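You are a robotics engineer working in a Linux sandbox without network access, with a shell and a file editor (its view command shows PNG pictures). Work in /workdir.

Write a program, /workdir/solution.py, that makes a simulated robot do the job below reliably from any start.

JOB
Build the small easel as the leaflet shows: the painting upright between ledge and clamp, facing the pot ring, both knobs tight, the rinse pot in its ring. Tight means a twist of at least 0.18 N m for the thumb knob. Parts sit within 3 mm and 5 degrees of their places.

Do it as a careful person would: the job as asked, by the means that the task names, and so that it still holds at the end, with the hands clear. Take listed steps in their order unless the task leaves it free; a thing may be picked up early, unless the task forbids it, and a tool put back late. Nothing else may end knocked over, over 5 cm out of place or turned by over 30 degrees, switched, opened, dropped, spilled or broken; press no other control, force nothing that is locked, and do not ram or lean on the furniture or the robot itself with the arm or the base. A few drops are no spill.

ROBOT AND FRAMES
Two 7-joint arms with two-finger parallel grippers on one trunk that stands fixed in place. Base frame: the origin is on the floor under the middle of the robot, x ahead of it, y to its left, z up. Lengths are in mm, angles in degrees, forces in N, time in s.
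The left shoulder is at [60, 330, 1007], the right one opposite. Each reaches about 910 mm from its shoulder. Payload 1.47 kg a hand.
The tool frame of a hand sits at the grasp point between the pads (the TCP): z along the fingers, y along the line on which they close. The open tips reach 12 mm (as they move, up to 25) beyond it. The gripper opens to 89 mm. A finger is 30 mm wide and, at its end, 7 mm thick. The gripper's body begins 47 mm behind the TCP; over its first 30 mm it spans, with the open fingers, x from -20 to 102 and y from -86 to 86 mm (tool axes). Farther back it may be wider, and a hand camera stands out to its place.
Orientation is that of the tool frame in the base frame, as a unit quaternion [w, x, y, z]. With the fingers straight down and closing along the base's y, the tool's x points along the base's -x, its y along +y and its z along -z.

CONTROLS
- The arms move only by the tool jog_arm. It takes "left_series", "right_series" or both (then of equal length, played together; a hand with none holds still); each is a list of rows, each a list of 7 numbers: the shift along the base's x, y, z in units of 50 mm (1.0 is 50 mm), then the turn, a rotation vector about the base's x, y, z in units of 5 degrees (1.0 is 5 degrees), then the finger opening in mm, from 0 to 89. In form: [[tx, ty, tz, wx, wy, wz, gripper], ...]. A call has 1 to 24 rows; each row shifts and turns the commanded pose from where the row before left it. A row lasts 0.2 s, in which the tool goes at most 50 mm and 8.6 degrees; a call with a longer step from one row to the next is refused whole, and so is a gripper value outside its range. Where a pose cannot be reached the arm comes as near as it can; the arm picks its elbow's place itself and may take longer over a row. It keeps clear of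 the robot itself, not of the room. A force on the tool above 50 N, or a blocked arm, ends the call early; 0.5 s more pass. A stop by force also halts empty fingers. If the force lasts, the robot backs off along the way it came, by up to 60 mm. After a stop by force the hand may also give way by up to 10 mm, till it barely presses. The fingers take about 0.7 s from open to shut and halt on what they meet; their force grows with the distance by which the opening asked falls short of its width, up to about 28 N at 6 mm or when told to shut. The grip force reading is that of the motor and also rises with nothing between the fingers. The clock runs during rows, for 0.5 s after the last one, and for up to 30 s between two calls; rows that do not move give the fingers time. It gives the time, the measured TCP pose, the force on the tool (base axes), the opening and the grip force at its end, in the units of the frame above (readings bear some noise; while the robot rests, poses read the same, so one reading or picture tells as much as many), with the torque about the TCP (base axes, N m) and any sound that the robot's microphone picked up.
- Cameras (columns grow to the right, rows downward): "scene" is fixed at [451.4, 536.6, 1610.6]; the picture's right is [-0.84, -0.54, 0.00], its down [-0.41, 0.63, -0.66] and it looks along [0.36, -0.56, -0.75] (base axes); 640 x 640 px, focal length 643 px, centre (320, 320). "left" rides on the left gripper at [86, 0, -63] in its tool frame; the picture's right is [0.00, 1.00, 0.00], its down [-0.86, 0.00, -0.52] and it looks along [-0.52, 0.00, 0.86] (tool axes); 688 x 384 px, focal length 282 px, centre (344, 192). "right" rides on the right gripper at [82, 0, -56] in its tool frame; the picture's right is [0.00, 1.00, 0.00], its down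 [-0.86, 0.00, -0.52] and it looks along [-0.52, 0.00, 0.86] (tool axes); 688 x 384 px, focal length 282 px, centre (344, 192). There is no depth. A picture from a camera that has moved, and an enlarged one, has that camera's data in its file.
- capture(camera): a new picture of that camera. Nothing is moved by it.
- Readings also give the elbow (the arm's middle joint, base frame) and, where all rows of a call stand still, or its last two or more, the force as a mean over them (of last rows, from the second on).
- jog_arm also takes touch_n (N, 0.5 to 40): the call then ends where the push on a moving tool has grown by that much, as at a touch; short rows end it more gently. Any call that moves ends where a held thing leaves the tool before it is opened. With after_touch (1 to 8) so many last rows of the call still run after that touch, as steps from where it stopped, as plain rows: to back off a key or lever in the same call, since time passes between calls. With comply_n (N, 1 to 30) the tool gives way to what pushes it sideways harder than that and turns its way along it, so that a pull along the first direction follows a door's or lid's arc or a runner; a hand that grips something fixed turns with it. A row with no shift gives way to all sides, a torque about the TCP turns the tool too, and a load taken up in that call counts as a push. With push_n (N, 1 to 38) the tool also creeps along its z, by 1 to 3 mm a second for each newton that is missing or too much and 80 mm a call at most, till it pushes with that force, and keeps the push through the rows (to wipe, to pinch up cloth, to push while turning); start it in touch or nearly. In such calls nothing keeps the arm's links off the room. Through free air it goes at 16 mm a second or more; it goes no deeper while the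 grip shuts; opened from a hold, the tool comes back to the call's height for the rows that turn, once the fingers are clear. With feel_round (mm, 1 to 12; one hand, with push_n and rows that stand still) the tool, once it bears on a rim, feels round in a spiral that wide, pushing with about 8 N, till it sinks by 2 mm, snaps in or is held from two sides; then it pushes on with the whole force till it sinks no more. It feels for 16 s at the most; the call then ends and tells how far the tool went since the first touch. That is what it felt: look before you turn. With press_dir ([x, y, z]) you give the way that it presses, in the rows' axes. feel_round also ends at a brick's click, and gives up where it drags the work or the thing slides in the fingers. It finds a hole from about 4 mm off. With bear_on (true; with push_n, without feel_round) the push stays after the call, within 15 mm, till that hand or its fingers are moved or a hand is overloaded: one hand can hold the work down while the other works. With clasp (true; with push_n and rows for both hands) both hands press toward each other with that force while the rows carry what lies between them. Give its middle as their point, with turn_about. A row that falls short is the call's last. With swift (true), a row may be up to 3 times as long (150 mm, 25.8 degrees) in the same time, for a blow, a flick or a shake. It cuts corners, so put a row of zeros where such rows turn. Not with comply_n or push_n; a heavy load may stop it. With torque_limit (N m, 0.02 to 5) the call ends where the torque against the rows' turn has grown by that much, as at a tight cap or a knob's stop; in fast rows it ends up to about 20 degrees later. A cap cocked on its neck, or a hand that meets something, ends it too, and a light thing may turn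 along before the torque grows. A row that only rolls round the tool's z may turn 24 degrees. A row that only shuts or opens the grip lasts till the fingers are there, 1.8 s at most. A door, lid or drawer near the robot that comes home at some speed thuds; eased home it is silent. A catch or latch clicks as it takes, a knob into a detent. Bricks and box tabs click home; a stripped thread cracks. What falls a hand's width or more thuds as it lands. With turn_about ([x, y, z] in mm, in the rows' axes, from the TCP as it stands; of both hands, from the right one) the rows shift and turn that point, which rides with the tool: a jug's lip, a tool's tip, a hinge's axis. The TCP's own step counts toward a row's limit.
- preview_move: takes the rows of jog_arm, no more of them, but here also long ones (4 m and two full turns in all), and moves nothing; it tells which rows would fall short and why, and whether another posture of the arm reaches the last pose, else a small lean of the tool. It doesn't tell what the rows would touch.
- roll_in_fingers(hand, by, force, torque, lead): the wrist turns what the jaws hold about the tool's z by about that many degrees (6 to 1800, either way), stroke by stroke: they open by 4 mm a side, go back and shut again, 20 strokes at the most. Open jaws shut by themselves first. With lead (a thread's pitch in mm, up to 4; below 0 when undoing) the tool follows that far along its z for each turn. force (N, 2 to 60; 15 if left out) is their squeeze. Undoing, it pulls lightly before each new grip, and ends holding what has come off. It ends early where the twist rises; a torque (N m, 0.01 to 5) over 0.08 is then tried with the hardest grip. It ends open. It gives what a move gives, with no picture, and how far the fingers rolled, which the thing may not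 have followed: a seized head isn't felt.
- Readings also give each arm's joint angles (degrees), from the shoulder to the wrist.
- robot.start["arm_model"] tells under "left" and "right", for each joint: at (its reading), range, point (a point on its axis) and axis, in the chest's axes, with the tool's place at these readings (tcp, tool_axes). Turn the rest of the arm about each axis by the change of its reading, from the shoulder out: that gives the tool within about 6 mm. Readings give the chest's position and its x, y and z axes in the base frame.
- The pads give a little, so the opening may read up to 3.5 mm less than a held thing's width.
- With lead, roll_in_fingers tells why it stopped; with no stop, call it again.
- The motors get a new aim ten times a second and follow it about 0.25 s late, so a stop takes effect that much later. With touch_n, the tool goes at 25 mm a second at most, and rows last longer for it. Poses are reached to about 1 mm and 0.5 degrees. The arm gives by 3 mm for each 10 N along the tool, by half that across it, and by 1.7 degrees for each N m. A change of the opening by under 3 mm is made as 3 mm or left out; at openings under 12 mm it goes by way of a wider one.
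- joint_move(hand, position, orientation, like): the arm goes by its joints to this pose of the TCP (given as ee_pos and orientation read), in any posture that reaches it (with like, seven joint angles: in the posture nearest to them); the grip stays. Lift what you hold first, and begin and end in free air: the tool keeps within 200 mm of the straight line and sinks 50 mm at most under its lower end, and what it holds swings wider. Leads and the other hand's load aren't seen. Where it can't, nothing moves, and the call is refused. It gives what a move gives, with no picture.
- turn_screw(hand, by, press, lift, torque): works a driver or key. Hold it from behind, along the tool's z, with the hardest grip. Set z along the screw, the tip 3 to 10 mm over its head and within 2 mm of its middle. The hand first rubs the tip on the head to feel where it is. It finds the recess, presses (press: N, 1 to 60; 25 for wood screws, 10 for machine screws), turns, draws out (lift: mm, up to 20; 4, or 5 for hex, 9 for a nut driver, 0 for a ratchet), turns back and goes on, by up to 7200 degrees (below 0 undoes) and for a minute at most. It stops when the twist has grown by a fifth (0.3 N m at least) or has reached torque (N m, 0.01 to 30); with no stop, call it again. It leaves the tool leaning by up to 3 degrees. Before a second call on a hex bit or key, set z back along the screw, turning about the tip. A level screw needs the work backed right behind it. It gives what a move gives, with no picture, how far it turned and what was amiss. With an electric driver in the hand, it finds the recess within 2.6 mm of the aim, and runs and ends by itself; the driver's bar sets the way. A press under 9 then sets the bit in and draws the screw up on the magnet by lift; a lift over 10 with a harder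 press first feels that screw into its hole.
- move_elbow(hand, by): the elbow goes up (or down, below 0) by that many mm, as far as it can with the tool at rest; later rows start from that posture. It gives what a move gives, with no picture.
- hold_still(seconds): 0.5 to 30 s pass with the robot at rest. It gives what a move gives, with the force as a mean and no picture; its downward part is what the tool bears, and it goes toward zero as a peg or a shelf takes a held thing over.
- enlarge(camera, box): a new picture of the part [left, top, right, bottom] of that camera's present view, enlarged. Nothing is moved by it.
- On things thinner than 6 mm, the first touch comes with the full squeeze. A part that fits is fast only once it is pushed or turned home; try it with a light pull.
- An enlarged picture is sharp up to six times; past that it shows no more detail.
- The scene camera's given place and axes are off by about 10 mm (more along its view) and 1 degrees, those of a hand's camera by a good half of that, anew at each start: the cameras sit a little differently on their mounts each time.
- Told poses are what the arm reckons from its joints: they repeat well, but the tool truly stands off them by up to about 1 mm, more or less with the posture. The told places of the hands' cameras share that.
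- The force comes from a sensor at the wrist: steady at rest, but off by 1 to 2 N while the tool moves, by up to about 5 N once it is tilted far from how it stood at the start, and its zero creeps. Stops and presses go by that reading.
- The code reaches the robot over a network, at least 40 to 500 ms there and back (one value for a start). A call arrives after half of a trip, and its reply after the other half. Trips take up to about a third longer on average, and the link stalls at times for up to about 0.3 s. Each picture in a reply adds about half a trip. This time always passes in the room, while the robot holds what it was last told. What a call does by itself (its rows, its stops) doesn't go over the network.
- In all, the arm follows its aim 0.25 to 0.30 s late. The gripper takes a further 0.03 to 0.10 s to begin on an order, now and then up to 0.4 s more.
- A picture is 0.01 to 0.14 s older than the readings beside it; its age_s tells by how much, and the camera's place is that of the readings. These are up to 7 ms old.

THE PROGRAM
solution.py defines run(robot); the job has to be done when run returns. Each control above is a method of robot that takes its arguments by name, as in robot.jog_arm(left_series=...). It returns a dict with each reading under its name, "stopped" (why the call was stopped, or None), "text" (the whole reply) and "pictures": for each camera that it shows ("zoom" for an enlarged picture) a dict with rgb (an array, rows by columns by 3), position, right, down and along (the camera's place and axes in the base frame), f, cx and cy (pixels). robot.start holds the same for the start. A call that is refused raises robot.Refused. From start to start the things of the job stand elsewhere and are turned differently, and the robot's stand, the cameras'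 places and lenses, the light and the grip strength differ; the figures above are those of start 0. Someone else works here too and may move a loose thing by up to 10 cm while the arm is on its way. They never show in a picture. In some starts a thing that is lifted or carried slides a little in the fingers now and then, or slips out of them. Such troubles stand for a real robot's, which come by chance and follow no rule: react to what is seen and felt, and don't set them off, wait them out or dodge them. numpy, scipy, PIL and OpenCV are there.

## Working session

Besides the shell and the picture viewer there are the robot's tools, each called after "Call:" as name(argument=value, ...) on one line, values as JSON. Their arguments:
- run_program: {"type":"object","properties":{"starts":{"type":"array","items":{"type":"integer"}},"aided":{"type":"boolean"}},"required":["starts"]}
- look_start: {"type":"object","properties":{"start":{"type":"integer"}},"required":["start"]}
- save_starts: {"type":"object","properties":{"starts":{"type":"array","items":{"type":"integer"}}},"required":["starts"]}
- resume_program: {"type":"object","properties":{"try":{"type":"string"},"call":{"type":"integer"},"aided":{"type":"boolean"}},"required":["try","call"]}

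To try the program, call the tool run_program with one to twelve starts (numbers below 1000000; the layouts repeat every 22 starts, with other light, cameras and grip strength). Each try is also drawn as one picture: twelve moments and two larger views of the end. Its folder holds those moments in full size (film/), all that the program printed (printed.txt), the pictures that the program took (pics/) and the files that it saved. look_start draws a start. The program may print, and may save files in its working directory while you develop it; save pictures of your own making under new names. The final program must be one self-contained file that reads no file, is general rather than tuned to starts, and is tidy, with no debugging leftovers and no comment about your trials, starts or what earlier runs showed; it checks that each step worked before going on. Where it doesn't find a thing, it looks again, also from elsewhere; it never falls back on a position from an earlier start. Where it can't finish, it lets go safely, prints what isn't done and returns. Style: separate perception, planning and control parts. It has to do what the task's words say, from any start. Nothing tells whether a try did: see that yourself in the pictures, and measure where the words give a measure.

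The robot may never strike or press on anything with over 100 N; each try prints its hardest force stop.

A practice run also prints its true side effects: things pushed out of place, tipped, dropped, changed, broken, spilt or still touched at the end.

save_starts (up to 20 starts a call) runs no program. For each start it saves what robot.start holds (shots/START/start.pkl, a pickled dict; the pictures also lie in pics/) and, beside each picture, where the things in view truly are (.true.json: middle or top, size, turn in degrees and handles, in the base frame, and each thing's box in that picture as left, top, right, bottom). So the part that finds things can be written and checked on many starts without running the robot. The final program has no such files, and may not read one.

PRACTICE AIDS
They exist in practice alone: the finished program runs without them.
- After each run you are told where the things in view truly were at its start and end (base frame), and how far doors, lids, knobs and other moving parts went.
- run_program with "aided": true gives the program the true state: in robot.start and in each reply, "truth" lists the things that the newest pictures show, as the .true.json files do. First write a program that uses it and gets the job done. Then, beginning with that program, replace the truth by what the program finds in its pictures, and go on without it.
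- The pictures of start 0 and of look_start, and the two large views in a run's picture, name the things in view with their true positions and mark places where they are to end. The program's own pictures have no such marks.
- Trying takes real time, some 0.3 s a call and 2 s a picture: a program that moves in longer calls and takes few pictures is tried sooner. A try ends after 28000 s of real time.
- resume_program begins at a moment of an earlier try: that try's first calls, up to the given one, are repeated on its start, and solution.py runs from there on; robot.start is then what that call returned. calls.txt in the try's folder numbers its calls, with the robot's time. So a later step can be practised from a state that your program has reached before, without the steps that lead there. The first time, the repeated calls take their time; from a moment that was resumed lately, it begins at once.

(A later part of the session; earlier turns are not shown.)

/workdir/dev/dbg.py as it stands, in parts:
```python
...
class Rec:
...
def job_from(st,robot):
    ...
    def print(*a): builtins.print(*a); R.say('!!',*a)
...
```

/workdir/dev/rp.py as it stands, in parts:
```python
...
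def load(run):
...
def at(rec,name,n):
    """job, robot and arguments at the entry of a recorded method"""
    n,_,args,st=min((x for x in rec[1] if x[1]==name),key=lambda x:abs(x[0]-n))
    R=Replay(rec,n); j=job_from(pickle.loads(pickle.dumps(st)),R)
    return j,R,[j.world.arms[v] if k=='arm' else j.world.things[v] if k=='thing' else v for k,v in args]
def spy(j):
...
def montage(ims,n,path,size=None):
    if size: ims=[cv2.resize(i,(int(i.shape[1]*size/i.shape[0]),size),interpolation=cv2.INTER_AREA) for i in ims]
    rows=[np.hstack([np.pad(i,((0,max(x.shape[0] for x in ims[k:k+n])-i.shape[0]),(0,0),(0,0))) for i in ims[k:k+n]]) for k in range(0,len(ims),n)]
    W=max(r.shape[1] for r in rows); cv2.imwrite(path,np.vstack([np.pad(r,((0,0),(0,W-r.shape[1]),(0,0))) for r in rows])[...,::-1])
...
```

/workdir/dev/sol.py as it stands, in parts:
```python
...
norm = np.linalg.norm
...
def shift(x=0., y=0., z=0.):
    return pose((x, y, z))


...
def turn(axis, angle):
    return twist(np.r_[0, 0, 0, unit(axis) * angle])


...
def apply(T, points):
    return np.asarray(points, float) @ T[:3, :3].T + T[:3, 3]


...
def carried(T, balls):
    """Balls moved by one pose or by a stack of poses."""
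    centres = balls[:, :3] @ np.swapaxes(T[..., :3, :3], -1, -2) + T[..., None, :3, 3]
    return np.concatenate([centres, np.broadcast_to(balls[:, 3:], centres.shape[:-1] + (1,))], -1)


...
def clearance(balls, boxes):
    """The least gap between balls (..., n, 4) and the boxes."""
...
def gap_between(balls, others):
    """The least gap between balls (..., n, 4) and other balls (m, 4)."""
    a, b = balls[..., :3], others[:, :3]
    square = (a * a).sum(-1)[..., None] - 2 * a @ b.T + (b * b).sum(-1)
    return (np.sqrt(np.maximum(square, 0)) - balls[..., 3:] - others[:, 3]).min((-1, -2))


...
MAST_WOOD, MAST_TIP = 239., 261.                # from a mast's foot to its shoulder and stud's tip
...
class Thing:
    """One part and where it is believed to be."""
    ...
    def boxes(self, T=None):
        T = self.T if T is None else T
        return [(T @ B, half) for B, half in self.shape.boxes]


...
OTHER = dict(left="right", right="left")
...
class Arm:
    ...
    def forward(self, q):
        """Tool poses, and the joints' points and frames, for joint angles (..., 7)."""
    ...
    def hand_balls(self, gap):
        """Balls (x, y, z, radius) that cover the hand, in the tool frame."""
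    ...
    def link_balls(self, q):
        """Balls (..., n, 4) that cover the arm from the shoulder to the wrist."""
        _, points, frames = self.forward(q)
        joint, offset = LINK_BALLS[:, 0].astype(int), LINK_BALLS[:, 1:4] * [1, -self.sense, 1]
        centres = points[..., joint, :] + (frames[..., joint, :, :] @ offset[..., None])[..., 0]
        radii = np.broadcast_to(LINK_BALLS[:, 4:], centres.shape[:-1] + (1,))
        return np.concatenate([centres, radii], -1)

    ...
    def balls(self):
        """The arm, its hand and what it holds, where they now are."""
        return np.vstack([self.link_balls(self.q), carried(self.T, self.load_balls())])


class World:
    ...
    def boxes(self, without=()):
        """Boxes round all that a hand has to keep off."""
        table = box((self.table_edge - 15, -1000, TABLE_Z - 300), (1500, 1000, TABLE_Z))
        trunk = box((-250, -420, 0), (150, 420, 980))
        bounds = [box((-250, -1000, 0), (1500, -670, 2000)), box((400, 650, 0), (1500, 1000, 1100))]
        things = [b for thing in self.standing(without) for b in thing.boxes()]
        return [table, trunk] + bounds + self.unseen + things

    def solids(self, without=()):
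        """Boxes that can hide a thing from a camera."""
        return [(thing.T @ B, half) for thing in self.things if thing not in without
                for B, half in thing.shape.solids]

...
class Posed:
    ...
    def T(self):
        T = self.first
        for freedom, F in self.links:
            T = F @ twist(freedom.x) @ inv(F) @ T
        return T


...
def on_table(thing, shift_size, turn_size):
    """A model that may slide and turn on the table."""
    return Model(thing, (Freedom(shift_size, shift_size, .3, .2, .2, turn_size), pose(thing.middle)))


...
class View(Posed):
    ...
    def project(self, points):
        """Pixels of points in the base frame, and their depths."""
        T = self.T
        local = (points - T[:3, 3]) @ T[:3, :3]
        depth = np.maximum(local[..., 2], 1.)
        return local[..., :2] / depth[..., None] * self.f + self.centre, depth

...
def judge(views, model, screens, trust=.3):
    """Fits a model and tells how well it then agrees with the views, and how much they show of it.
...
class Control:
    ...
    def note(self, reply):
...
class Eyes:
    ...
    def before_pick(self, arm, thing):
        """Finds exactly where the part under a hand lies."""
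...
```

View /workdir/start0/pics/000_scene.png

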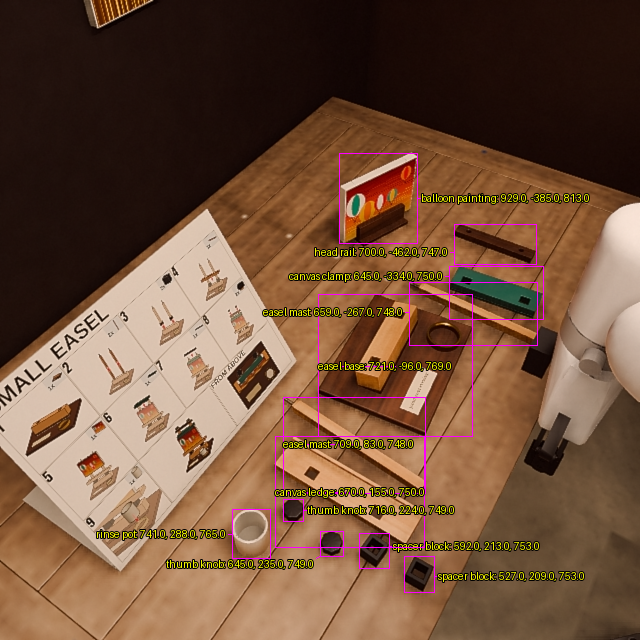

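```bash
cd /workdir/runs; for s in 12 5; do echo == $s; grep -E "^(#|!!|==|END)" 018_start$s/log.txt | grep -v "lower\|^#    .* yaw .*tilt [0-9.]*/[0-9]*$" | cut -c1-290 | sed -n '/mount painting/,$p' | head -75; done
```

```text
== 12
== mount painting 0 call 172 t=317
# next_move right [ 832.9 -436.5  812.5] cost 6.7 table False hook None toolz [0.33, -0.62, -0.71] -> [0.7, 0.18, -0.69] cpu 0.5
# before_pick painting [ 833.5 -436.4  812.4] err [ 1.5 -1.4 -0.6] yaw -62.9/-63.0 tilt 0.5/90 cpu 1.1
# between_fingers True pai:1.00/40 cpu 0.0
# before_placing painting [601.6 -82.1 938.9] err [-0.4  1.9 -2.1] yaw 25.2/24.0 tilt 10.6/79 | bas:0.95/335 led:0.91/329 mas:0.89/190 mas:0.78/85 spa:0.54/38 spa:0.62/47 pai:0.68/190 cpu 0.9
# after_placing True painting [592.8 -65.2 898.5] err [-1.2  1.8 -2.5] yaw 25.2/24.0 tilt 12.1/78 | bas:0.94/382 pai:0.78/203 led:0.98/293 mas:0.88/168 mas:0.89/125 spa:0.57/38 spa:0.56/47 | misfit 0.80 [-1.6  1.3 -1.3 -1.2  0.1  0.5] cpu 0.3
== mount clamp 0 call 195 t=350
# next_move right [ 628.4 -348.6  749.8] cost 1.3 table False hook None toolz [0.0, 0.0, -1.0] -> [0.08, -0.17, -0.98] cpu 0.3
# before_pick clamp [ 628.1 -348.1  749.7] err [-0.9 -0.1 -0.3] yaw -0.5/0.0 tilt 0.1/0 cpu 0.8
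# between_fingers True cla:0.92/91 cpu 0.0
# before_placing clamp [ 578.8  -29.9 1048.5] err [-0.2  0.1  0.5] yaw 24.1/24.0 tilt 11.3/11 | bas:0.97/190 pai:0.81/201 led:0.97/156 mas:0.84/187 mas:0.94/172 spa:0.18/15 spa:0.35/20 cla:0.97/327 cpu 0.9
# after_placing True clamp [585.9 -45.  966.9] err [-0.1  0.   0.9] yaw 24.6/25.0 tilt 18.7/19 | bas:0.94/272 cla:0.97/336 pai:0.92/115 led:0.98/158 mas:0.94/186 mas:0.92/218 spa:0.14/15 spa:0.45/26 | misfit 1.57 [-0.2 -0.1 -0.1 -7.9  0.2 -0. ] cpu 0.3
== adjust <<run_path>.Thing object at 0x7effaebdf8c0> call 218 t=385
# after_placing True clamp [585.4 -44.7 966.9] err [ 0.4 -0.7  0.9] yaw 24.7/25.0 tilt 11.6/12 | bas:0.94/350 cla:0.97/345 pai:0.96/117 led:0.95/239 mas:0.89/233 mas:0.94/220 spa:0.55/25 spa:0.21/15 | misfit 0.30 [-0.2  0.8  0.2 -0.7  0.  -0.1] cpu 0.3
# adjust clamp cpu 1.2
== mount rail 0 call 233 t=413
# next_move right [ 617.6 -466.1  747. ] cost 1.8 table False hook None toolz [-0.0, -0.0, -1.0] -> [0.08, -0.17, -0.98] cpu 0.3
# before_pick rail [ 617.7 -465.2  746.8] err [-0.3 -0.2 -0.2] yaw 26.0/26.0 tilt 0.1/0 cpu 0.8
# between_fingers True rai:0.79/69 cpu 0.0
# before_placing rail [ 578.   -24.3 1044.2] err [-0.   0.7  0.2] yaw 24.0/24.0 tilt 11.7/11 | bas:0.97/333 cla:0.96/275 pai:0.65/120 led:0.97/229 mas:0.85/165 mas:0.92/161 spa:0.54/32 spa:0.53/26 rai:0.92/222 cpu 0.9
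# before_placing rail [ 576.   -24.3 1045.5] err [0.  0.7 0.5] yaw 24.7/25.0 tilt 10.9/10 | bas:0.95/346 cla:0.97/276 pai:0.68/120 led:0.98/229 mas:0.86/165 mas:0.89/169 spa:0.51/32 spa:0.46/26 rai:0.93/220 cpu 0.9
# after_placing True rail [ 579.9  -30.8 1002.1] err [-0.1  0.2  0.1] yaw 24.8/25.0 tilt 11.3/11 | bas:0.96/308 cla:0.92/283 pai:0.68/116 led:0.98/194 mas:0.83/94 rai:0.94/289 mas:0.87/97 spa:0.56/29 spa:0.48/26 | misfit 0.17 [-0.2  0.4 -0.2 -0.4 -0.   0.1] cpu 0.3
== mount knob 0 call 260 t=451
# next_move left [641.5 236.2 749.3] cost 1.7 table False hook None toolz [-0.0, -0.0, -1.0] -> [0.08, -0.17, -0.98] cpu 1.9
# before_pick knob [641.6 235.2 749.2] err [-0.4 -0.8  0.2] yaw 10.4/-56.0 tilt 0.0/0 cpu 0.6
# between_fingers True kno:0.45/52 cpu 0.0
# before_placing knob [ 627.2    0.6 1047.7] err [ 0.2 -0.4  0.7] yaw 25.1/-43.0 tilt 11.3/12 | bas:0.95/318 cla:1.00/133 pai:0.73/92 led:0.96/173 mas:0.78/18 rai:0.93/146 mas:0.82/64 spa:0.11/15 spa:0.18/15 kno:0.55/69 cpu 0.9
# feel_for_stud True cpu 0.1
# tighten True cpu 0.2
# after_placing True knob [ 631.1   -8.  1018.4] err [ 0.1 -1.   0.4] yaw 23.9/-73.0 tilt 13.3/10 | bas:0.95/281 cla:0.78/98 pai:0.95/37 led:0.98/92 mas:0.00/0 rai:0.90/92 mas:0.80/5 spa:0.23/15 kno:0.77/108 spa:0.15/15 | misfit 0.58 [-0.3 -1.  -0.7 -2.6  1.3 -0.5] cpu 0.3
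== mount knob 1 call 296 t=654
# next_move left [600.9 144.1 749. ] cost 1.5 table False hook None toolz [-0.0, -0.0, -1.0] -> [0.08, -0.17, -0.98] cpu 0.7
# before_pick knob [601.5 142.6 749. ] err [ 0.5 -1.4  0. ] yaw -7.7/-100.0 tilt 0.0/0 cpu 0.7
# between_fingers True kno:0.63/53 cpu 0.0
# before_placing knob [ 529.3  -46.8 1049.4] err [0.3 0.2 1.4] yaw -65.4/-158.0 tilt 11.0/11 | bas:0.97/213 cla:0.84/265 pai:0.75/66 led:0.95/74 mas:0.65/64 rai:0.91/222 mas:0.83/10 spa:0.13/15 kno:0.79/120 spa:0.02/11 kno:0.56/73 cpu 1.0
# feel_for_stud True cpu 0.1
# tighten True cpu 0.2
# after_placing True knob [ 529.7  -53.1 1018. ] err [ 0.7 -1.1  1. ] yaw 24.6/169.0 tilt 12.0/11 | bas:0.94/303 cla:0.83/289 pai:0.94/62 led:0.95/134 mas:0.85/17 rai:0.92/209 mas:0.82/10 kno:0.68/164 spa:0.09/15 kno:0.66/120 spa:0.04/11 | misfit 0.51 [ 0.7  0.9 -0.9 -1.3  1.8  0.2] cpu 0.
== mount pot 0 call 346 t=889
# next_move left [773.3 286.1 765.1] cost 0.9 table True hook None toolz [0.38, -0.02, -0.92] -> [0.38, 0.04, -0.92] cpu 5.3
# before_pick pot [772.5 285.2 765.2] err [-0.5 -0.8  0.2] yaw -3.2/-111.0 tilt 0.0/0 cpu 0.7
# between_fingers True pot:0.85/76 cpu 0.0
== mount pot 0 call 360 t=919
# next_move right [532.  40. 765.] cost 1.4 table False hook None toolz [0.38, 0.04, -0.92] -> [0.13, 0.36, -0.93] cpu 2.1
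# before_pick pot [532.5  39.2 765. ] err [-0.5  0.2 -0. ] yaw 5.5/-102.0 tilt 0.0/0 cpu 0.6
# between_fingers True pot:0.85/77 cpu 0.0
# before_placing pot [ 693.4 -111.4  822. ] err [-0.6  0.6  1. ] yaw 69.6/-38.0 tilt 0.4/0 | bas:0.80/268 cla:0.00/0 pai:0.92/63 led:0.94/135 mas:0.00/0 rai:0.00/0 mas:0.99/22 kno:0.00/0 spa:0.75/32 kno:0.00/0 spa:0.00/0 pot:0.77/126 cpu 0.8
# after_placing True pot [ 694.1 -109.8  782.1] err [0.1 0.2 1.1] yaw 23.1/-38.0 tilt 0.2/0 | bas:0.74/273 cla:0.00/0 pai:0.90/41 led:0.96/120 mas:0.00/0 pot:0.77/162 rai:0.00/0 mas:1.00/9 kno:0.00/0 spa:0.52/10 kno:0.00/0 spa:0.00/0 | misfit 0.40 [ 1.1 -0.5 -0.1  0.5 -0.  -1.6] cpu 0.2
# last_look [] | bas:0.88/325 cla:0.93/351 pai:0.94/231 led:0.94/305 mas:0.94/48 pot:0.96/189 rai:0.93/263 mas:0.91/49 kno:0.73/155 spa:0.94/38 kno:0.73/163 spa:0.53/37
#    clamp [586.5 -45.2 966.5] err [-0.5 -0.2  0.5] yaw 24.7/25.0 tilt 18.3/18 misfit 1.53
#    painting [593.6 -67.5 902.9] err [0.6 0.5 1.9] yaw 25.8/25.0 tilt 9.2/80 misfit 0.93
#    ledge [596.4 -68.3 832. ] err [-0.6 -0.3 -0. ] yaw 24.8/25.0 tilt 8.2/10 misfit 0.50
#    mast [538.9 -75.  889.4] err [-0.1 -1.   0.4] yaw 24.2/24.0 tilt 10.6/11 misfit 0.20
#    pot [ 694.6 -110.5  781.5] err [ 0.6 -0.5  0.5] yaw 22.9/-38.0 tilt 1.1/0 misfit 0.51
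#    rail [ 578.8  -31.7 1002.3] err [-0.2 -0.7  0.3] yaw 24.7/25.0 tilt 11.2/11 misfit 0.49
#    mast [638.9 -28.8 889.6] err [-0.1 -0.8  0.6] yaw 24.5/-65.0 tilt 10.8/11 misfit 0.16
#    knob [ 528.8  -52.4 1017.8] err [-0.2 -0.4  0.8] yaw 24.7/169.0 tilt 11.7/11 misfit 0.41
#    spacer [645.9 -39.6 812.5] err [-0.1  3.4  5.5] yaw 24.0/-65.0 tilt 9.0/10 misfit 1.98
#    knob [ 628.4   -6.7 1018.3] err [-0.6 -0.7  1.3] yaw 23.8/-72.0 tilt 13.7/11 misfit 0.60
#    spacer [545.3 -89.4 808.4] err [-0.7 -0.4  1.4] yaw 24.5/-155.0 tilt 10.1/10 misfit 0.41 cpu 0.7
== mount mast 0 call 391 t=966
== mount mast 1 call 391 t=966
== mount spacer 0 call 391 t=966
== adjust <<run_path>.Thing object at 0x7effaebdfd90> call 391 t=966
# adjust spacer cpu 0.1
== adjust <<run_path>.Thing object at 0x7effaebdfd90> call 391 t=966
# adjust spacer cpu 0.1
== mount spacer 1 call 391 t=966
== mount ledge 0 call 391 t=966
== mount painting 0 call 391 t=966
== adjust <<run_path>.Thing object at 0x7effaebdfa80> call 391 t=966
!! Trouble: no free way for the left arm
== recover painting 0 call 400 t=987
== find_missing None call 400 t=987
# find_missing [] cpu 0.0
== 5
== mount painting 0 call 173 t=313
# next_move right [ 786.4 -481.   812.7] cost 3.6 table False hook 44 toolz [0.17, -0.14, -0.98] -> [0.2, -0.1, -0.98] cpu 7.0
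# before_pick painting [ 785.3 -478.9  812.9] err [-0.7 -0.9 -0.1] yaw -93.5/-93.0 tilt 0.4/90 cpu 0.9
# between_fingers True pai:1.00/44 cpu 0.0
# before_placing painting [603.1 -84.5 937.8] err [ 0.1 -1.5  0.8] yaw 30.3/30.0 tilt 11.6/79 | bas:0.95/309 led:0.98/349 mas:0.95/178 mas:0.93/251 spa:0.92/56 spa:0.92/57 pai:0.81/154 cpu 0.9
# after_placing True painting [593.5 -69.5 900.9] err [ 0.5 -2.5 -0.1] yaw 30.5/30.0 tilt 11.5/79 | bas:0.94/356 led:0.96/290 pai:0.96/228 mas:0.92/199 mas:0.91/219 spa:0.88/56 spa:0.84/56 | misfit 0.33 [ 0.   0.8  0.6 -0.6 -0.8 -0.1] cpu 0.2
== mount clamp 0 call 197 t=357
# next_move right [ 602.2 -360.   749.2] cost 1.3 table False hook None toolz [-0.0, -0.0, -1.0] -> [0.08, -0.17, -0.98] cpu 0.3
# before_pick clamp [ 601.3 -360.3  749.2] err [-0.7 -1.3 -0.8] yaw -1.9/-2.0 tilt 0.0/0 cpu 0.8
# between_fingers True cla:0.89/110 cpu 0.0
# before_placing clamp [ 576.6  -34.4 1050.4] err [-0.4 -1.4  0.4] yaw 30.5/31.0 tilt 11.2/11 | bas:0.85/120 led:0.98/149 pai:0.89/165 mas:0.90/208 mas:0.85/199 spa:0.90/39 spa:0.93/15 cla:0.94/313 cpu 0.8
# after_placing True clamp [583.8 -49.2 966.7] err [-0.2 -1.2  0.7] yaw 30.3/30.0 tilt 19.4/19 | bas:0.78/147 cla:0.97/312 led:0.98/126 pai:0.81/105 mas:0.79/193 mas:0.88/250 spa:0.94/39 spa:0.86/14 | misfit 1.69 [ 0.8 -0.3  0.1 -8.4 -0.5 -0.3] cpu 0.2
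== adjust <<run_path>.Thing object at 0x7fc68bc5b7e0> call 221 t=389
# after_placing True clamp [582.4 -48.5 965.9] err [ 0.4  0.5 -0.1] yaw 30.4/30.0 tilt 18.7/19 | bas:0.96/295 cla:0.94/319 led:0.94/252 pai:0.89/145 mas:0.85/201 mas:0.91/221 spa:0.92/41 spa:0.86/38 | misfit 1.56 [ 0.3 -0.1 -0.1 -7.8 -0.3 -0.3] cpu 0.3
# adjust clamp cpu 1.1
== adjust <<run_path>.Thing object at 0x7fc68bc5b7e0> call 236 t=416
# after_placing True clamp [581.5 -48.8 965.9] err [ 0.5  0.2 -0.1] yaw 30.4/30.0 tilt 18.7/19 | bas:0.96/293 cla:0.98/324 led:0.94/253 pai:0.86/145 mas:0.82/202 mas:0.91/228 spa:0.81/42 spa:0.88/38 | misfit 1.56 [-0.5 -0.1 -0.  -7.8 -0.3 -0.2] cpu 0.3
# adjust clamp cpu 1.1
== mount rail 0 call 250 t=434
# next_move right [ 641.3 -454.2  746.6] cost 1.7 table False hook None toolz [-0.0, 0.0, -1.0] -> [0.09, -0.17, -0.98] cpu 0.3
# before_pick rail [ 640.2 -454.3  746.6] err [-0.8 -1.3 -0.4] yaw -18.2/-18.0 tilt 0.1/0 cpu 0.7
# between_fingers True rai:0.81/78 cpu 0.0
# before_placing rail [ 570.7  -29.8 1045.6] err [-0.3 -1.8 -0.4] yaw 31.0/31.0 tilt 11.8/11 | bas:0.85/212 cla:0.98/286 led:0.95/192 pai:0.96/132 mas:0.86/178 mas:0.90/191 spa:0.83/35 spa:0.66/42 rai:0.96/240 cpu 0.9
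# after_placing True rail [ 574.5  -36.6 1002.2] err [ 0.5 -1.6  0.2] yaw 30.4/30.0 tilt 11.5/11 | bas:0.91/144 cla:0.94/266 led:0.96/121 pai:0.90/121 mas:0.88/101 rai:0.94/287 mas:0.85/113 spa:0.84/14 spa:0.65/15 | misfit 0.34 [ 0.2  1.   0.2 -0.6 -0.3 -0.1] cpu 0.3
== mount knob 0 call 274 t=467
# next_move left [653.8 309.6 749. ] cost 1.5 table False hook None toolz [0.0, 0.0, -1.0] -> [0.09, -0.17, -0.98] cpu 1.5
# before_pick knob [653.9 309.7 748.9] err [-0.1 -0.3 -0.1] yaw 1.1/-101.0 tilt 0.0/0 cpu 0.7
# between_fingers True kno:0.67/54 cpu 0.0
# before_placing knob [ 618.8   -1.8 1047.3] err [0.8 0.2 0.3] yaw -59.6/-161.0 tilt 11.1/11 | bas:0.92/246 cla:0.90/212 led:0.95/186 pai:0.93/153 mas:0.92/74 rai:0.89/246 mas:0.90/116 spa:0.78/25 spa:0.84/25 kno:0.66/67 cpu 1.0
# feel_for_stud True cpu 0.0
# tighten True cpu 0.2
# after_placing True knob [ 620.7   -4.2 1017.1] err [-0.3  0.8  0.1] yaw 30.1/169.0 tilt 11.3/11 | bas:0.95/190 cla:0.91/207 led:0.98/123 pai:0.89/96 mas:0.92/65 rai:0.93/208 mas:0.98/42 spa:0.93/25 spa:0.88/25 kno:0.73/161 | misfit 0.35 [ 0.   0.1  0.  -0.   1.8 -0. ] cpu 0.3
== mount knob 1 call 304 t=658
# next_move left [655.1 215.  748.8] cost 1.5 table False hook None toolz [0.0, 0.0, -1.0] -> [0.09, -0.17, -0.98] cpu 0.6
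# before_pick knob [655.3 214.9 748.7] err [ 0.3 -0.1 -0.3] yaw -7.5/-101.0 tilt 0.0/0 cpu 0.7
# between_fingers True kno:0.61/54 cpu 0.0
# before_placing knob [ 523.9  -54.8 1048.9] err [0.9 0.2 0.9] yaw -59.7/-153.0 tilt 11.6/10 | bas:0.97/191 cla:0.90/240 led:0.94/123 pai:0.90/114 mas:0.80/97 rai:0.89/238 mas:1.00/38 spa:0.92/25 spa:0.85/25 kno:0.67/118 kno:0.60/98 cpu 0.9
# before_placing knob [ 524.4  -55.6 1047.3] err [1.4 0.4 0.3] yaw -59.2/-153.0 tilt 10.8/11 | bas:0.97/174 cla:0.90/239 led:0.98/123 pai:0.93/115 mas:0.84/95 rai:0.89/233 mas:0.99/38 spa:0.88/25 spa:0.84/25 kno:0.68/110 kno:0.65/97 cpu 0.8
# feel_for_stud True cpu 0.1
# tighten True cpu 0.2
# after_placing True knob [ 526.1  -60.6 1017.6] err [ 0.1  0.4 -0.4] yaw 30.3/-42.0 tilt 10.2/11 | bas:0.97/244 cla:0.95/288 led:0.89/218 pai:0.88/157 mas:0.96/42 rai:0.94/240 mas:0.97/40 spa:0.89/25 kno:0.70/155 spa:0.85/25 kno:0.71/159 | misfit 0.31 [0.1 0.2 0.1 0.7 1.4 0.1] cpu 0.3
== mount pot 0 call 350 t=892
# next_move left [769.  273.7 764.7] cost 0.9 table True hook None toolz [0.38, -0.05, -0.92] -> [0.38, 0.04, -0.92] cpu 5.3
# before_pick pot [769.  273.8 764.6] err [-0.  -0.2 -0.4] yaw -7.6/-60.0 tilt 0.0/0 cpu 0.6
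# between_fingers True pot:0.97/78 cpu 0.0
== mount pot 0 call 365 t=922
# next_move right [532.  40. 765.] cost 1.5 table False hook None toolz [0.38, 0.04, -0.92] -> [0.1, 0.37, -0.93] cpu 2.0
# before_pick pot [533.1  38.6 765. ] err [ 0.1 -1.4 -0. ] yaw 5.5/-46.0 tilt 0.0/0 cpu 0.6
# between_fingers True pot:0.82/79 cpu 0.0
# before_placing pot [ 693.9 -103.7  819.5] err [-0.1 -0.7 -0.5] yaw 75.1/23.0 tilt 0.5/0 | bas:0.89/170 cla:0.96/98 led:0.95/241 pai:0.89/162 mas:0.99/40 rai:0.94/71 mas:0.98/62 spa:0.75/35 kno:0.44/22 spa:0.90/25 kno:0.75/56 pot:0.91/167 cpu 0.9
# after_placing True pot [ 694.  -104.9  780.7] err [ 0.  -1.9 -0.3] yaw 33.4/24.0 tilt 0.0/0 | bas:0.82/188 cla:0.95/98 led:0.95/220 pai:0.92/134 mas:1.00/38 rai:0.95/72 pot:0.84/174 mas:1.00/44 spa:0.92/25 kno:0.81/21 spa:0.91/25 kno:0.77/56 | misfit 0.20 [ 0.6  0.2 -0.1  0.2 -0.   2.9] 
# last_look [] | bas:0.87/235 cla:0.87/325 led:0.88/266 pai:0.80/235 mas:0.92/72 rai:0.85/250 pot:0.77/147 mas:0.83/64 spa:0.66/35 kno:0.76/153 spa:0.60/15 kno:0.78/156
#    clamp [581.9 -49.6 966.3] err [-0.1 -0.6  0.3] yaw 30.3/30.0 tilt 19.0/19 misfit 1.66
#    ledge [593.1 -72.5 831.2] err [-0.9 -0.5 -0.8] yaw 30.4/30.0 tilt 9.1/9 misfit 0.33
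#    painting [592.8 -68.1 903.6] err [-0.2  1.9  2.6] yaw 31.0/30.0 tilt 9.8/81 misfit 1.13
#    mast [537.  -83.7 889.2] err [-1.  -0.7 -0.8] yaw 30.2/31.0 tilt 10.5/11 misfit 0.20
#    rail [ 573.8  -37.  1002.7] err [-0.2 -1.   0.7] yaw 30.6/31.0 tilt 11.7/11 misfit 0.21
#    pot [ 694.2 -104.5  780.7] err [ 0.2 -1.5 -0.3] yaw 32.9/24.0 tilt 2.0/0 misfit 0.39
#    mast [631.9 -28.1 889.1] err [-0.1 -1.1  0.1] yaw 30.1/-59.0 tilt 10.2/11 misfit 0.18
#    spacer [639.7 -43.4 806.7] err [-0.3 -2.4 -0.3] yaw 28.3/-60.0 tilt 9.9/10 misfit 0.51
#    knob [ 525.6  -62.1 1018.2] err [-0.4 -1.1  0.2] yaw 30.7/-42.0 tilt 10.4/11 misfit 0.20
#    spacer [543.7 -99.1 807.8] err [-1.3 -2.1  0.8] yaw 27.7/120.0 tilt 10.7/10 misfit 0.68
#    knob [ 620.4   -7.4 1017. ] err [ 0.4 -1.4 -0. ] yaw 30.5/169.0 tilt 8.0/11 misfit 0.57 cpu 0.7
== mount mast 0 call 396 t=968
== mount mast 1 call 396 t=968
== mount spacer 0 call 396 t=968
== mount spacer 1 call 396 t=968
== mount ledge 0 call 396 t=968
== mount painting 0 call 396 t=968
== adjust <<run_path>.Thing object at 0x7fc68bc5ba80> call 396 t=968
# adjust painting cpu 0.3
== adjust <<run_path>.Thing object at 0x7fc68bc5ba80> call 396 t=968
# adjust painting cpu 0.2
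== mount clamp 0 call 396 t=968
== adjust <<run_path>.Thing object at 0x7fc68bc5b7e0> call 396 t=968
```

```bash
cd /workdir/runs; ls; grep -hE "^(#|!!|==|END|  REF)" 018_start1/log.txt | cut -c1-260 | head -60; echo; grep -h "REFUSED" 01[4-8]*/log.txt | cut -c1-330 | sort | uniq -c | sort -rn | head -40
```

```text
002_start0
003_start3
004_start0
005_start0
006_start0
007_start0
007_start16
007_start18
008_start0
008_start1
008_start2
008_start3
009_start10
009_start11
009_start12
009_start13
009_start14
009_start15
009_start4
009_start5
009_start6
009_start7
009_start8
009_start9
010_start6
011_start6
012_start6
013_start12
013_start6
014_start0
014_start1
014_start13
014_start7
015_start0
016_start0
017_start0
018_start1
018_start12
018_start3
018_start5
019_start12
  REFUSED joint_move [  14.7   31.6   -5.9   88.3 -129.3  -43.7   97.5] [595.2  65.8 931.3] it found no way there; nothing moved
== find_missing call 26 t=37
# find_missing [] cpu 0.0
# survey edge 482.0 left [-1.3  2.2 -1.9  0.5  0.2 -0.3] right [-1.4  3.1 -1.7 -0.1  0.3  0.2] scene [  8.2   2.7 -10.7  -1.   -1.1   0.2]
#    base [654.7 -96.5 768.9] err [-0.3  1.5 -0.1] yaw -89.0/-89.0 tilt 0.2/0
#    leaflet [1023.2  157.   871.3]
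#    clamp [ 662.6 -361.2  749.6] err [-0.4  0.8 -0.4] yaw 9.4/9.0 tilt 0.1/0
#    ledge [755.6 144.6 750.5] err [-0.4  1.6  0.5] yaw 9.3/9.0 tilt 0.2/0
#    painting [ 818.4 -432.4  812.9] err [ 0.4  1.6 -0.1] yaw -98.5/-100.0 tilt 0.4/90
#    stand [ 818.  -431.4  760. ] err [-0.   2.6 -0. ] yaw -98.7/-100.0 tilt 0.2/0
#    mast [684.3  59.7 748.2] err [-0.7  1.7  0.2] yaw -92.5/-92.0 tilt 90.0/90
#    rail [ 661.5 -455.1  747. ] err [-0.5  0.9  0. ] yaw 161.6/-18.0 tilt 0.1/0
#    pot [730.5 256.4 765.1] err [-0.5  2.4  0.1] yaw -20.9/-86.0 tilt 0.0/0
#    mast [ 725.7 -259.2  748.1] err [-22.3  -0.2   0.1] yaw -267.6/-88.0 tilt 89.9/90
#    spacer [595.5 207.7 752.9] err [-0.5  1.7 -0.1] yaw 17.0/-72.0 tilt 0.1/0
#    knob [567.9 135.3 748.9] err [-0.1  1.3 -0.1] yaw -15.1/-87.0 tilt 0.1/0
#    spacer [650.4 310.2 753.1] err [-0.6  2.2  0.1] yaw 8.7/-78.0 tilt 0.0/0
#    knob [797.1 256.3 748.8] err [ 0.1  1.3 -0.2] yaw -19.5/-56.0 tilt 0.0/0 cpu 54.5
== place_base call 26 t=37
# before_pick base [656.  -96.9 768.4] err [ 1.   1.1 -0.6] yaw -88.9/-89.0 tilt 0.2/0 cpu 1.0
# between_fingers True bas:0.88/145 cpu 0.0
# lower height 0.2 lateral [0.2 0.1] cpu 0.0
# place_base True base [ 605.9 -114.6  768.5] err [-0.1  0.4 -0.5] yaw 29.8/30.0 tilt 0.1/0 cpu 3.1
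== mount mast 0 call 42 t=93
# next_move left [684.3  59.7 748.2] cost 2.2 table False hook None toolz [0.0, 0.0, -1.0] -> [0.87, 0.5, -0.0] cpu 0.9
# before_pick mast [684.2  59.5 748.2] err [-0.8  1.5  0.2] yaw -92.4/-92.0 tilt 90.0/90 cpu 0.9
# between_fingers True mas:0.99/38 cpu 0.0
# before_placing mast [628.3 -39.2 950. ] err [0.3 0.8 0. ] yaw 30.4/-60.0 tilt 10.9/11 | bas:0.95/325 mas:0.95/162 cpu 0.6
# lower height 0.7 lateral [0.6 0.3] cpu 0.0
# after_placing True mast [633.  -50.5 889.2] err [0.  1.5 0.2] yaw 30.2/-60.0 tilt 10.9/11 | bas:0.92/397 mas:0.90/281 | misfit 0.10 [ 0.5  0.  -0.1 -0.   0.3  0.4] cpu 0.1
== mount mast 1 call 65 t=125
# next_move right [ 725.7 -259.2  748.1] cost 1.7 table False hook None toolz [-0.0, -0.0, -1.0] -> [-0.49, 0.85, -0.19] cpu 0.3
# before_pick mast [ 725.5 -259.3  748.1] err [-22.5  -0.3   0.1] yaw -267.6/-88.0 tilt 89.9/90 cpu 0.9
# between_fingers True mas:0.99/40 cpu 0.0
# before_placing mast [532.1 -95.7 955.6] err [-0.9  2.3 29.6] yaw 119.8/-150.0 tilt 7.4/170 | bas:0.93/371 mas:0.87/222 mas:0.73/144 cpu 0.7
# before_placing mast [532.9 -97.6 948.5] err [-1.1  2.4 27.5] yaw 119.9/-150.0 tilt 10.4/166 | bas:0.94/375 mas:0.86/215 mas:0.53/151 cpu 0.7
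# lower height 37.7 lateral [ 0.7 -0.5] cpu 0.0
# before_placing mast [533.3 -98.8 948. ] err [ 0.3  1.2 25. ] yaw 120.0/-150.0 tilt 11.6/165 | bas:0.93/377 mas:0.88/215 mas:0.64/133 cpu 0.8
# before_placing mast [532.5 -96.6 950.1] err [ 0.5  0.4 25.1] yaw 120.2/-150.0 tilt 10.8/166 | bas:0.93/374 mas:0.85/217 mas:0.62/151 cpu 0.6
# lower height 23.7 lateral [0.8 0.3] cpu 0.0
# before_placing mast [531.6 -96.7 950.2] err [ 0.6  0.3 24.2] yaw 119.7/-150.0 tilt 11.1/166 | bas:0.94/374 mas:0.84/217 mas:0.63/156 cpu 0.7
# lower height 23.6 lateral [0.5 0.4] cpu 0.0
# lower height 21.4 lateral [ 2.3 -0.3] cpu 0.0
# before_placing mast [532.  -95.7 958. ] err [ 0.   1.3 29. ] yaw 119.6/-150.0 tilt 7.9/165 | bas:0.93/376 mas:0.86/222 mas:0.73/127 cpu 0.7
# before_placing mast [ 534.2 -100.8  958.5] err [ 2.2 -1.8 37.5] yaw 120.5/-150.0 tilt 5.4/162 | bas:0.93/377 mas:0.85/209 mas:0.71/108 cpu 0.7
# before_placing mast [530.  -91.  940.3] err [-0.   1.  22.3] yaw 120.2/-150.0 tilt 19.2/158 | bas:0.95/375 mas:0.86/187 mas:0.70/166 cpu 0.7
# lower height 21.1 lateral [ 0.8 -0.1] cpu 0.0
# lower height 18.2 lateral [ 2.6 -0.2] cpu 0.0
!! Trouble: the mast does not go into its place
== recover mast 1 call 127 t=226
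== find_missing None call 127 t=226
# find_missing [] cpu 0.0
== mount mast 1 call 127 t=226
!! Trouble: no room to put the mast down
== recover mast 1 call 127 t=226
== find_missing None call 127 t=226
# find_missing [] cpu 0.0
== mount mast 1 call 127 t=226
!! Trouble: no room to put the mast down
== recover mast 1 call 127 t=226

     11   REFUSED joint_move [ 86.8  34.4 -15.6  95.7 -72.3  86.6 137.8] [ 437.8 -126.6  988.2] it found no way there; nothing moved
      6   REFUSED joint_move [ 96.3  19.3 -16.9  98.6 -58.3  85.  117.5] [ 344.8 -140.6 1044.2] it found no way there; nothing moved
      5   REFUSED joint_move [ -12.5   13.2    4.3  114.3 -115.2  -47.5  102.5] [549.7 187.7 990.5] it found no way there; nothing moved
      4   REFUSED joint_move [ 39.3  -7.8 -13.2 133.5 -23.5   5.   -7.5] [ 562.3   59.8 1059.6] it found no way there; nothing moved
      3   REFUSED joint_move [ 61.6  20.4 -32.6 127.2 -83.2   2.7 -75. ] [517.6  22.9 827.8] it found no way there; nothing moved
      2   REFUSED joint_move [-42.1  35.2  66.4 115.9 -31.   17.9 135. ] [638.4  80.6 941.9] it found no way there; nothing moved
      1   REFUSED joint_move [-45.8  41.9  69.7 122.8 -36.5  25.5 122.5] [564.7  78.6 865.5] it found no way there; nothing moved
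      1   REFUSED joint_move [-44.1  43.6  48.3 121.9 -43.8  -2.  118.5] [654.  202.5 824.1] it found no way there; nothing moved
      1   REFUSED joint_move [-42.1  50.2  66.4 125.9 -31.   17.9 135. ] [529.9  35.3 827.5] it found no way there; nothing moved
      1   REFUSED joint_move [-42.1  35.2  66.4 115.9 -31.   42.9 135. ] [568.7 126.7 867.6] it found no way there; nothing moved
      1   REFUSED joint_move [-42.1  31.7  64.6 133.1 -62.   10.2  82.5] [517.6  54.6 854. ] it found no way there; nothing moved
      1   REFUSED joint_move [-26.   39.6  61.2 122.6 -44.8  19.9 139.9] [506.1 -28.1 840.2] it found no way there; nothing moved
      1   REFUSED joint_move [-25.2  45.7  59.7 115.3 -50.4  21.9 107.5] [553.3 -22.7 838.2] it found no way there; nothing moved
      1   REFUSED joint_move [-24.9  26.9  37.6 120.9 -41.4   3.1 125.9] [654.2 148.8 880. ] it found no way there; nothing moved
      1   REFUSED joint_move [-21.9  10.   30.6 131.8 -54.   -5.8 137.2] [612.1 160.1 936. ] it found no way there; nothing moved
      1   REFUSED joint_move [ 86.7  33.3 -18.4  94.  -80.7  74.4 116.4] [ 463.2 -181.9 1016.9] it found no way there; nothing moved
      1   REFUSED joint_move [ 59.4  12.8 -28.8 130.7 -67.6   7.3 -93.1] [517.6  22.9 867.8] it found no way there; nothing moved
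      1   REFUSED joint_move [ 53.5  43.1   4.   96.3 113.8 -49.3 122.5] [518.9  16.5 826. ] it found no way there; nothing moved
      1   REFUSED joint_move [ 35.4  -8.5  -3.1 130.9 -36.6  10.1  12.5] [ 531.4    9.7 1070.7] it found no way there; nothing moved
      1   REFUSED joint_move [ 22.8  -3.4  -3.9 123.5 -91.3 -14.4  13.3] [ 545.1   20.8 1085.9] it found no way there; nothing moved
      1   REFUSED joint_move [ 21.8  15.1  18.7 107.  117.3 -26.4  77.5] [600.7  82.2 986. ] it found no way there; nothing moved
      1   REFUSED joint_move [ 13.4  10.9 -14.8 128.2 -54.   -2.6  45.8] [649.8 274.9 927.7] it found no way there; nothing moved
      1   REFUSED joint_move [ 11.    6.   -0.8 118.8 -37.4  -8.7  50.5] [ 688.1  148.1 1101.9] it found no way there; nothing moved
      1   REFUSED joint_move [ -6.2   5.8 -15.7 111.7 -69.3  -5.4  82.3] [ 697.8  482.  1124.9] it found no way there; nothing moved
      1   REFUSED joint_move [ -3.2  23.4  -1.7 123.7 108.8  90.2  32.5] [600.8 140.9 986.9] it found no way there; nothing moved
      1   REFUSED joint_move [ -0.4  15.8  22.6 140.2 135.2  78.7  13.2] [501.5 -19.8 974.2] it found no way there; nothing moved
      1   REFUSED joint_move [  5.9  26.4  15.6 129.5 128.2  79.8  15. ] [528.9 -41.2 945.8] it found no way there; nothing moved
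      1   REFUSED joint_move [  5.9  11.4  15.6 119.5 128.2  79.8  15. ] [ 557.5  -48.  1162. ] it found no way there; nothing moved
      1   REFUSED joint_move [  5.9  -0.9 -15.8 130.9 -94.5 -34.3 114.8] [ 560.7  213.  1024.3] it found no way there; nothing moved
      1   REFUSED joint_move [  5.6  19.2  15.7 131.7 128.8  77.9  19.5] [527.1 -34.9 985.4] it found no way there; nothing moved
      1   REFUSED joint_move [  5.4   6.2  17.  131.6 129.3  71.1  30.7] [ 527.1  -34.9 1075.4] it found no way there; nothing moved
      1   REFUSED joint_move [  3.9  27.3  -0.4 105.7  83.1  94.5  40.3] [ 548.    48.7 1005. ] it found no way there; nothing moved
      1   REFUSED joint_move [  3.1 -33.1 -18.9 142.2  10.7  37.6 -55. ] [ 484.8 -421.3 1071.2] it found no way there; nothing moved
      1   REFUSED joint_move [  14.7   31.6   -5.9   88.3 -129.3  -43.7   97.5] [595.2  65.8 931.3] it found no way there; nothing moved
      1   REFUSED joint_move [  1.7   9.6  21.7 123.5 134.8  78.   10. ] [ 555.1  -45.1 1156.1] it found no way there; nothing moved
      1   REFUSED joint_move [  0.6   3.6  24.8 134.3 137.   67.4  26.7] [ 523.7  -37.4 1075.9] it found no way there; nothing moved
      1   REFUSED joint_move [  0.3   5.6  -9.1 111.6 -93.9 -22.1  90.3] [ 671.8  258.3 1102.6] it found no way there; nothing moved
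      1   REFUSED joint_move [  -7.5   29.6    9.4  100.    62.5   98.1 -132.6] [517.1 -95.5 981.3] it found no way there; nothing moved
      1   REFUSED joint_move [  -4.4   50.7   17.2   64.2   62.7   92.5 -113.9] [ 644.2  -32.6 1012.7] it found no way there; nothing moved
      1   REFUSED joint_move [  -3.3   51.3   13.2   64.9   64.5   94.  -116.6] [645.2 -43.9 993.5] it found no way there; nothing moved
```

```bash
cd /workdir/dev; export OMP_NUM_THREADS=1 OPENBLAS_NUM_THREADS=1; cat > t14.py <<'EOF'
from rp import *
import re
rows=[]
for run in ['018_start1','018_start3','018_start5','018_start12','014_start0','014_start1','014_start7','014_start13']:
    try: calls,states,paths=load(run)
    except Exception as e: print(run,e); continue
    n=0; items=[]
    for l in open(f'/workdir/runs/{run}/log.txt'):
        m=re.match(r'\s+(\d+) ',l)
        if m: n=int(m.group(1))
        m=re.match(r'\s+REFUSED joint_move \[(.*?)\] \[(.*?)\]',l)
        if m: items.append((n,np.array(m.group(1).split(),float),np.array(m.group(2).split(),float),True))
    for k,(name,a,d) in calls.items():
        if name=='joint_move': items.append((k-1,np.array(a['like']),np.array(a['position']),False))
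    for n,q,p,ref in sorted(items,key=lambda x:x[0]):
        st=[s for s in states if s[0]<=n][-1][3]
        try: j=job_from(pickle.loads(pickle.dumps(st)),None)
        except Exception as e: continue
        k=n
        while 'left_ee_pos' not in calls[k][2]: k-=1
        for a in j.world.arms.values(): a.held=None
        j.control.note(calls[k][2])
        arm=min(j.world.arms.values(),key=lambda a:norm(a.forward(q)[0][:3,3]-p)); other=j.world.arms[OTHER[arm.name]]
        t=np.linspace(0,1,30)[:,None]; Q=arm.q+(q-arm.q)*t
        hand=carried(arm.forward(Q)[0],arm.hand_balls(arm.gap)); links=arm.link_balls(Q); B=np.concatenate([links,hand],1)
        go=gap_between(B[:,3:],other.balls())
        hb=arm.hand_balls(arm.gap); own=np.array([gap_between(hand[i][hb[:,2]>-190],links[i][:13]) for i in range(30)])
        trunk=clearance(B[:,3:],j.world.boxes()[1:2]); table=clearance(B,j.world.boxes()[:1])
        rows.append((ref,run,n,arm.name,q.round().astype(int).tolist(),*[round(float(x)) for x in (go.min(),go[-1],own.min(),own[-1],trunk.min(),table.min())]))
seen=set()
for r in rows:
    if r[0] and (r[1],r[2],str(r[4])) not in seen: seen.add((r[1],r[2],str(r[4]))); print(r[1:])
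A=np.array([r[5:] for r in rows if not r[0]]); print(len(A)); print(np.percentile(A,[0,1,5,25],axis=0))
pickle.dump(rows,open('/tmp/ref.pkl','wb'))
EOF
python3 t14.py
```

```text
('018_start1', 11, 'left', [15, 32, -6, 88, -129, -44, 98], 136, 420, 22, 22, 172, 163)
('018_start3', 143, 'left', [22, 15, 19, 107, 117, -26, 78], 217, 260, 20, 20, 215, 202)
('018_start3', 144, 'left', [54, 43, 4, 96, 114, -49, 122], 193, 209, 20, 25, 96, 58)
('018_start3', 151, 'left', [96, 19, -17, 99, -58, 85, 118], 38, 46, 23, 24, 95, 299)
('018_start3', 152, 'left', [96, 19, -17, 99, -58, 85, 118], 46, 46, 24, 24, 37, 298)
('018_start3', 153, 'left', [96, 19, -17, 99, -58, 85, 118], 46, 46, 24, 24, 95, 299)
('018_start3', 154, 'left', [96, 19, -17, 99, -58, 85, 118], 40, 46, 24, 24, 95, 299)
('018_start3', 155, 'left', [96, 19, -17, 99, -58, 85, 118], 41, 46, 24, 24, 95, 299)
('018_start3', 156, 'left', [96, 19, -17, 99, -58, 85, 118], 40, 46, 24, 24, 95, 299)
('018_start3', 251, 'left', [-12, 13, 4, 114, -115, -48, 102], 194, 481, 22, 22, 210, 219)
('018_start3', 252, 'left', [-12, 13, 4, 114, -115, -48, 102], 418, 481, 22, 22, 236, 219)
('018_start3', 252, 'left', [0, 6, -9, 112, -94, -22, 90], 418, 460, 21, 21, 247, 337)
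('018_start3', 253, 'left', [-12, 13, 4, 114, -115, -48, 102], 418, 481, 22, 22, 236, 219)
('018_start3', 264, 'left', [39, -8, -13, 134, -24, 5, -8], 64, 64, 20, 25, 215, 218)
('018_start3', 265, 'left', [39, -8, -13, 134, -24, 5, -8], 64, 64, 20, 25, 215, 287)
('018_start3', 266, 'left', [39, -8, -13, 134, -24, 5, -8], 46, 64, 20, 25, 215, 287)
('018_start3', 272, 'left', [62, 20, -33, 127, -83, 3, -75], 189, 268, 23, 23, 176, 60)
('018_start3', 273, 'left', [62, 20, -33, 127, -83, 3, -75], 231, 268, 23, 23, 167, 60)
('018_start3', 273, 'left', [59, 13, -29, 131, -68, 7, -93], 231, 250, 21, 21, 167, 101)
('018_start3', 274, 'left', [62, 20, -33, 127, -83, 3, -75], 182, 268, 23, 23, 176, 60)
('018_start3', 306, 'left', [-12, 13, 4, 114, -115, -48, 102], 208, 481, 22, 22, 209, 219)
('018_start3', 306, 'left', [6, -1, -16, 131, -94, -34, 115], 208, 491, 24, 24, 209, 252)
('018_start3', 307, 'left', [-12, 13, 4, 114, -115, -48, 102], 372, 481, 22, 22, 236, 219)
('018_start3', 307, 'left', [0, 11, -1, 114, -111, -40, 112], 372, 426, 24, 24, 239, 234)
('018_start3', 318, 'left', [39, -8, -13, 134, -24, 5, -8], 64, 64, 20, 25, 215, 218)
('018_start3', 318, 'left', [11, 6, -1, 119, -37, -9, 50], 157, 157, 20, 20, 243, 218)
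('018_start3', 318, 'left', [23, -3, -4, 124, -91, -14, 13], 62, 62, 20, 22, 243, 218)
('018_start3', 318, 'left', [35, -8, -3, 131, -37, 10, 12], 43, 43, 20, 22, 213, 218)
('018_start3', 318, 'left', [13, 11, -15, 128, -54, -3, 46], 286, 286, 20, 20, 239, 157)
('018_start3', 318, 'left', [-6, 6, -16, 112, -69, -5, 82], 361, 437, 21, 21, 243, 218)
('018_start3', 321, 'left', [-25, 27, 38, 121, -41, 3, 126], 354, 354, 24, 26, 212, 106)
('018_start3', 321, 'left', [-42, 35, 66, 116, -31, 18, 135], 303, 303, 24, 27, 191, 153)
('018_start3', 321, 'left', [-46, 42, 70, 123, -36, 26, 122], 297, 297, 24, 25, 177, 73)
('018_start3', 321, 'left', [-22, 10, 31, 132, -54, -6, 137], 354, 354, 24, 27, 224, 164)
('018_start3', 321, 'left', [-42, 35, 66, 116, -31, 43, 135], 322, 322, 24, 27, 191, 90)
('018_start3', 321, 'left', [-26, 40, 61, 123, -45, 20, 140], 200, 200, 24, 28, 189, 63)
('018_start3', 323, 'left', [-42, 50, 66, 126, -31, 18, 135], 444, 444, 22, 27, 161, 33)
('018_start3', 323, 'left', [-44, 44, 48, 122, -44, -2, 118], 490, 592, 22, 25, 172, 50)
('018_start3', 323, 'left', [-42, 35, 66, 116, -31, 18, 135], 443, 443, 22, 27, 191, 73)
('018_start3', 323, 'left', [-42, 32, 65, 133, -62, 10, 82], 428, 428, 21, 21, 196, 65)
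('018_start3', 323, 'left', [-25, 46, 60, 115, -50, 22, 108], 379, 379, 22, 23, 178, 57)
('018_start12', 88, 'right', [-8, 30, 9, 100, 62, 98, -133], 141, 142, 20, 20, 200, 52)
('018_start12', 395, 'left', [87, 34, -16, 96, -72, 87, 138], 69, 69, 24, 28, 25, 228)
('018_start12', 396, 'left', [87, 34, -16, 96, -72, 87, 138], 69, 69, 28, 28, 25, 228)
('018_start12', 397, 'left', [87, 34, -16, 96, -72, 87, 138], 57, 69, 28, 28, 25, 228)
('018_start12', 398, 'left', [87, 34, -16, 96, -72, 87, 138], 69, 69, 27, 28, 25, 228)
('018_start12', 399, 'left', [87, 34, -16, 96, -72, 87, 138], 69, 69, 28, 28, 25, 228)
('018_start12', 400, 'left', [87, 34, -16, 96, -72, 87, 138], 59, 69, 26, 28, 25, 228)
('018_start12', 401, 'left', [87, 34, -16, 96, -72, 87, 138], 59, 69, 26, 28, 25, 228)
('018_start12', 402, 'left', [87, 34, -16, 96, -72, 87, 138], 69, 69, 25, 28, 25, 228)
('018_start12', 403, 'left', [87, 34, -16, 96, -72, 87, 138], 69, 69, 28, 28, 25, 228)
('018_start12', 404, 'left', [87, 34, -16, 96, -72, 87, 138], 69, 69, 28, 28, 25, 228)
('018_start12', 404, 'left', [87, 33, -18, 94, -81, 74, 116], 78, 78, 24, 24, 50, 251)
('018_start12', 405, 'left', [87, 34, -16, 96, -72, 87, 138], 69, 69, 23, 28, 25, 228)
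('014_start0', 80, 'left', [2, 10, 22, 124, 135, 78, 10], 170, 254, 20, 23, 207, 145)
('014_start0', 81, 'left', [0, 16, 23, 140, 135, 79, 13], 185, 186, 20, 22, 123, 101)
('014_start0', 81, 'left', [1, 4, 25, 134, 137, 67, 27], 230, 230, 20, 21, 159, 203)
('014_start0', 476, 'right', [3, -33, -19, 142, 11, 38, -55], 523, 550, 20, 26, 219, 181)
('014_start7', 51, 'right', [-4, 51, 17, 64, 63, 92, -114], 148, 159, 20, 20, 178, 56)
('014_start7', 75, 'left', [6, 19, 16, 132, 129, 78, 20], 201, 201, 22, 22, 158, 119)
('014_start7', 75, 'left', [5, 6, 17, 132, 129, 71, 31], 251, 251, 21, 21, 171, 208)
('014_start13', 56, 'right', [-3, 51, 13, 65, 64, 94, -117], 117, 125, 20, 20, 176, 54)
('014_start13', 80, 'left', [6, 11, 16, 120, 128, 80, 15], 192, 287, 20, 22, 215, 145)
('014_start13', 80, 'left', [6, 26, 16, 130, 128, 80, 15], 150, 180, 20, 22, 161, 70)
('014_start13', 80, 'left', [-3, 23, -2, 124, 109, 90, 32], 277, 375, 20, 20, 212, 108)
('014_start13', 80, 'left', [4, 27, 0, 106, 83, 94, 40], 263, 290, 20, 20, 212, 119)
870
[[ 15.   35.   19.   20.   22.   27. ]
 [ 36.7  48.1  20.   20.   66.1  42.7]
 [ 56.5  79.   20.   20.   99.5  57. ]
 [146.  185.   20.   20.  165.   77. ]]
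```

```bash
cd /workdir/dev; export OMP_NUM_THREADS=1 OPENBLAS_NUM_THREADS=1; cat > t15.py <<'EOF'
from rp import *
rec=load('018_start1')
j,R,(arm,t)=at(rec,'before_pick',70); vs=spy(j); j.eyes.before_pick(arm,t)
ims=[]
for v in vs:
    for z in (0,239):
        u=v.project(apply(t.T,Z*z))[0]; print(v.camera,u)
        ims.append(cv2.resize(cv2.getRectSubPix(v.rgb.astype(np.uint8),(80,60),tuple(map(float,u))),None,fx=6,fy=6,interpolation=cv2.INTER_CUBIC))
montage([vs[0].rgb.astype(np.uint8)]+ims,3,'/tmp/a.png',360)
for S in (np.eye(4),shift(z=MAST_WOOD)@turn(X,180)):
    f=judge(vs,on_table(Thing('mast',t.T@S),4,4),j.world.solids(without=[t]),.7); print(f[:3],f.thing.middle)
EOF
python3 t15.py
```

```text
right [ 346.7 -127.8]
right [345.3 308. ]
scene [362.9 270.5]
scene [456.9 333.4]
(np.float64(0.44590508670042744), np.float64(0.6867141459879813), 1.153061224489796) [ 725.5 -259.3  748.1]
(np.float64(0.49139019974255244), np.float64(0.7791665629330362), 1.0255102040816326) [ 747.5 -258.4  748.1]
```

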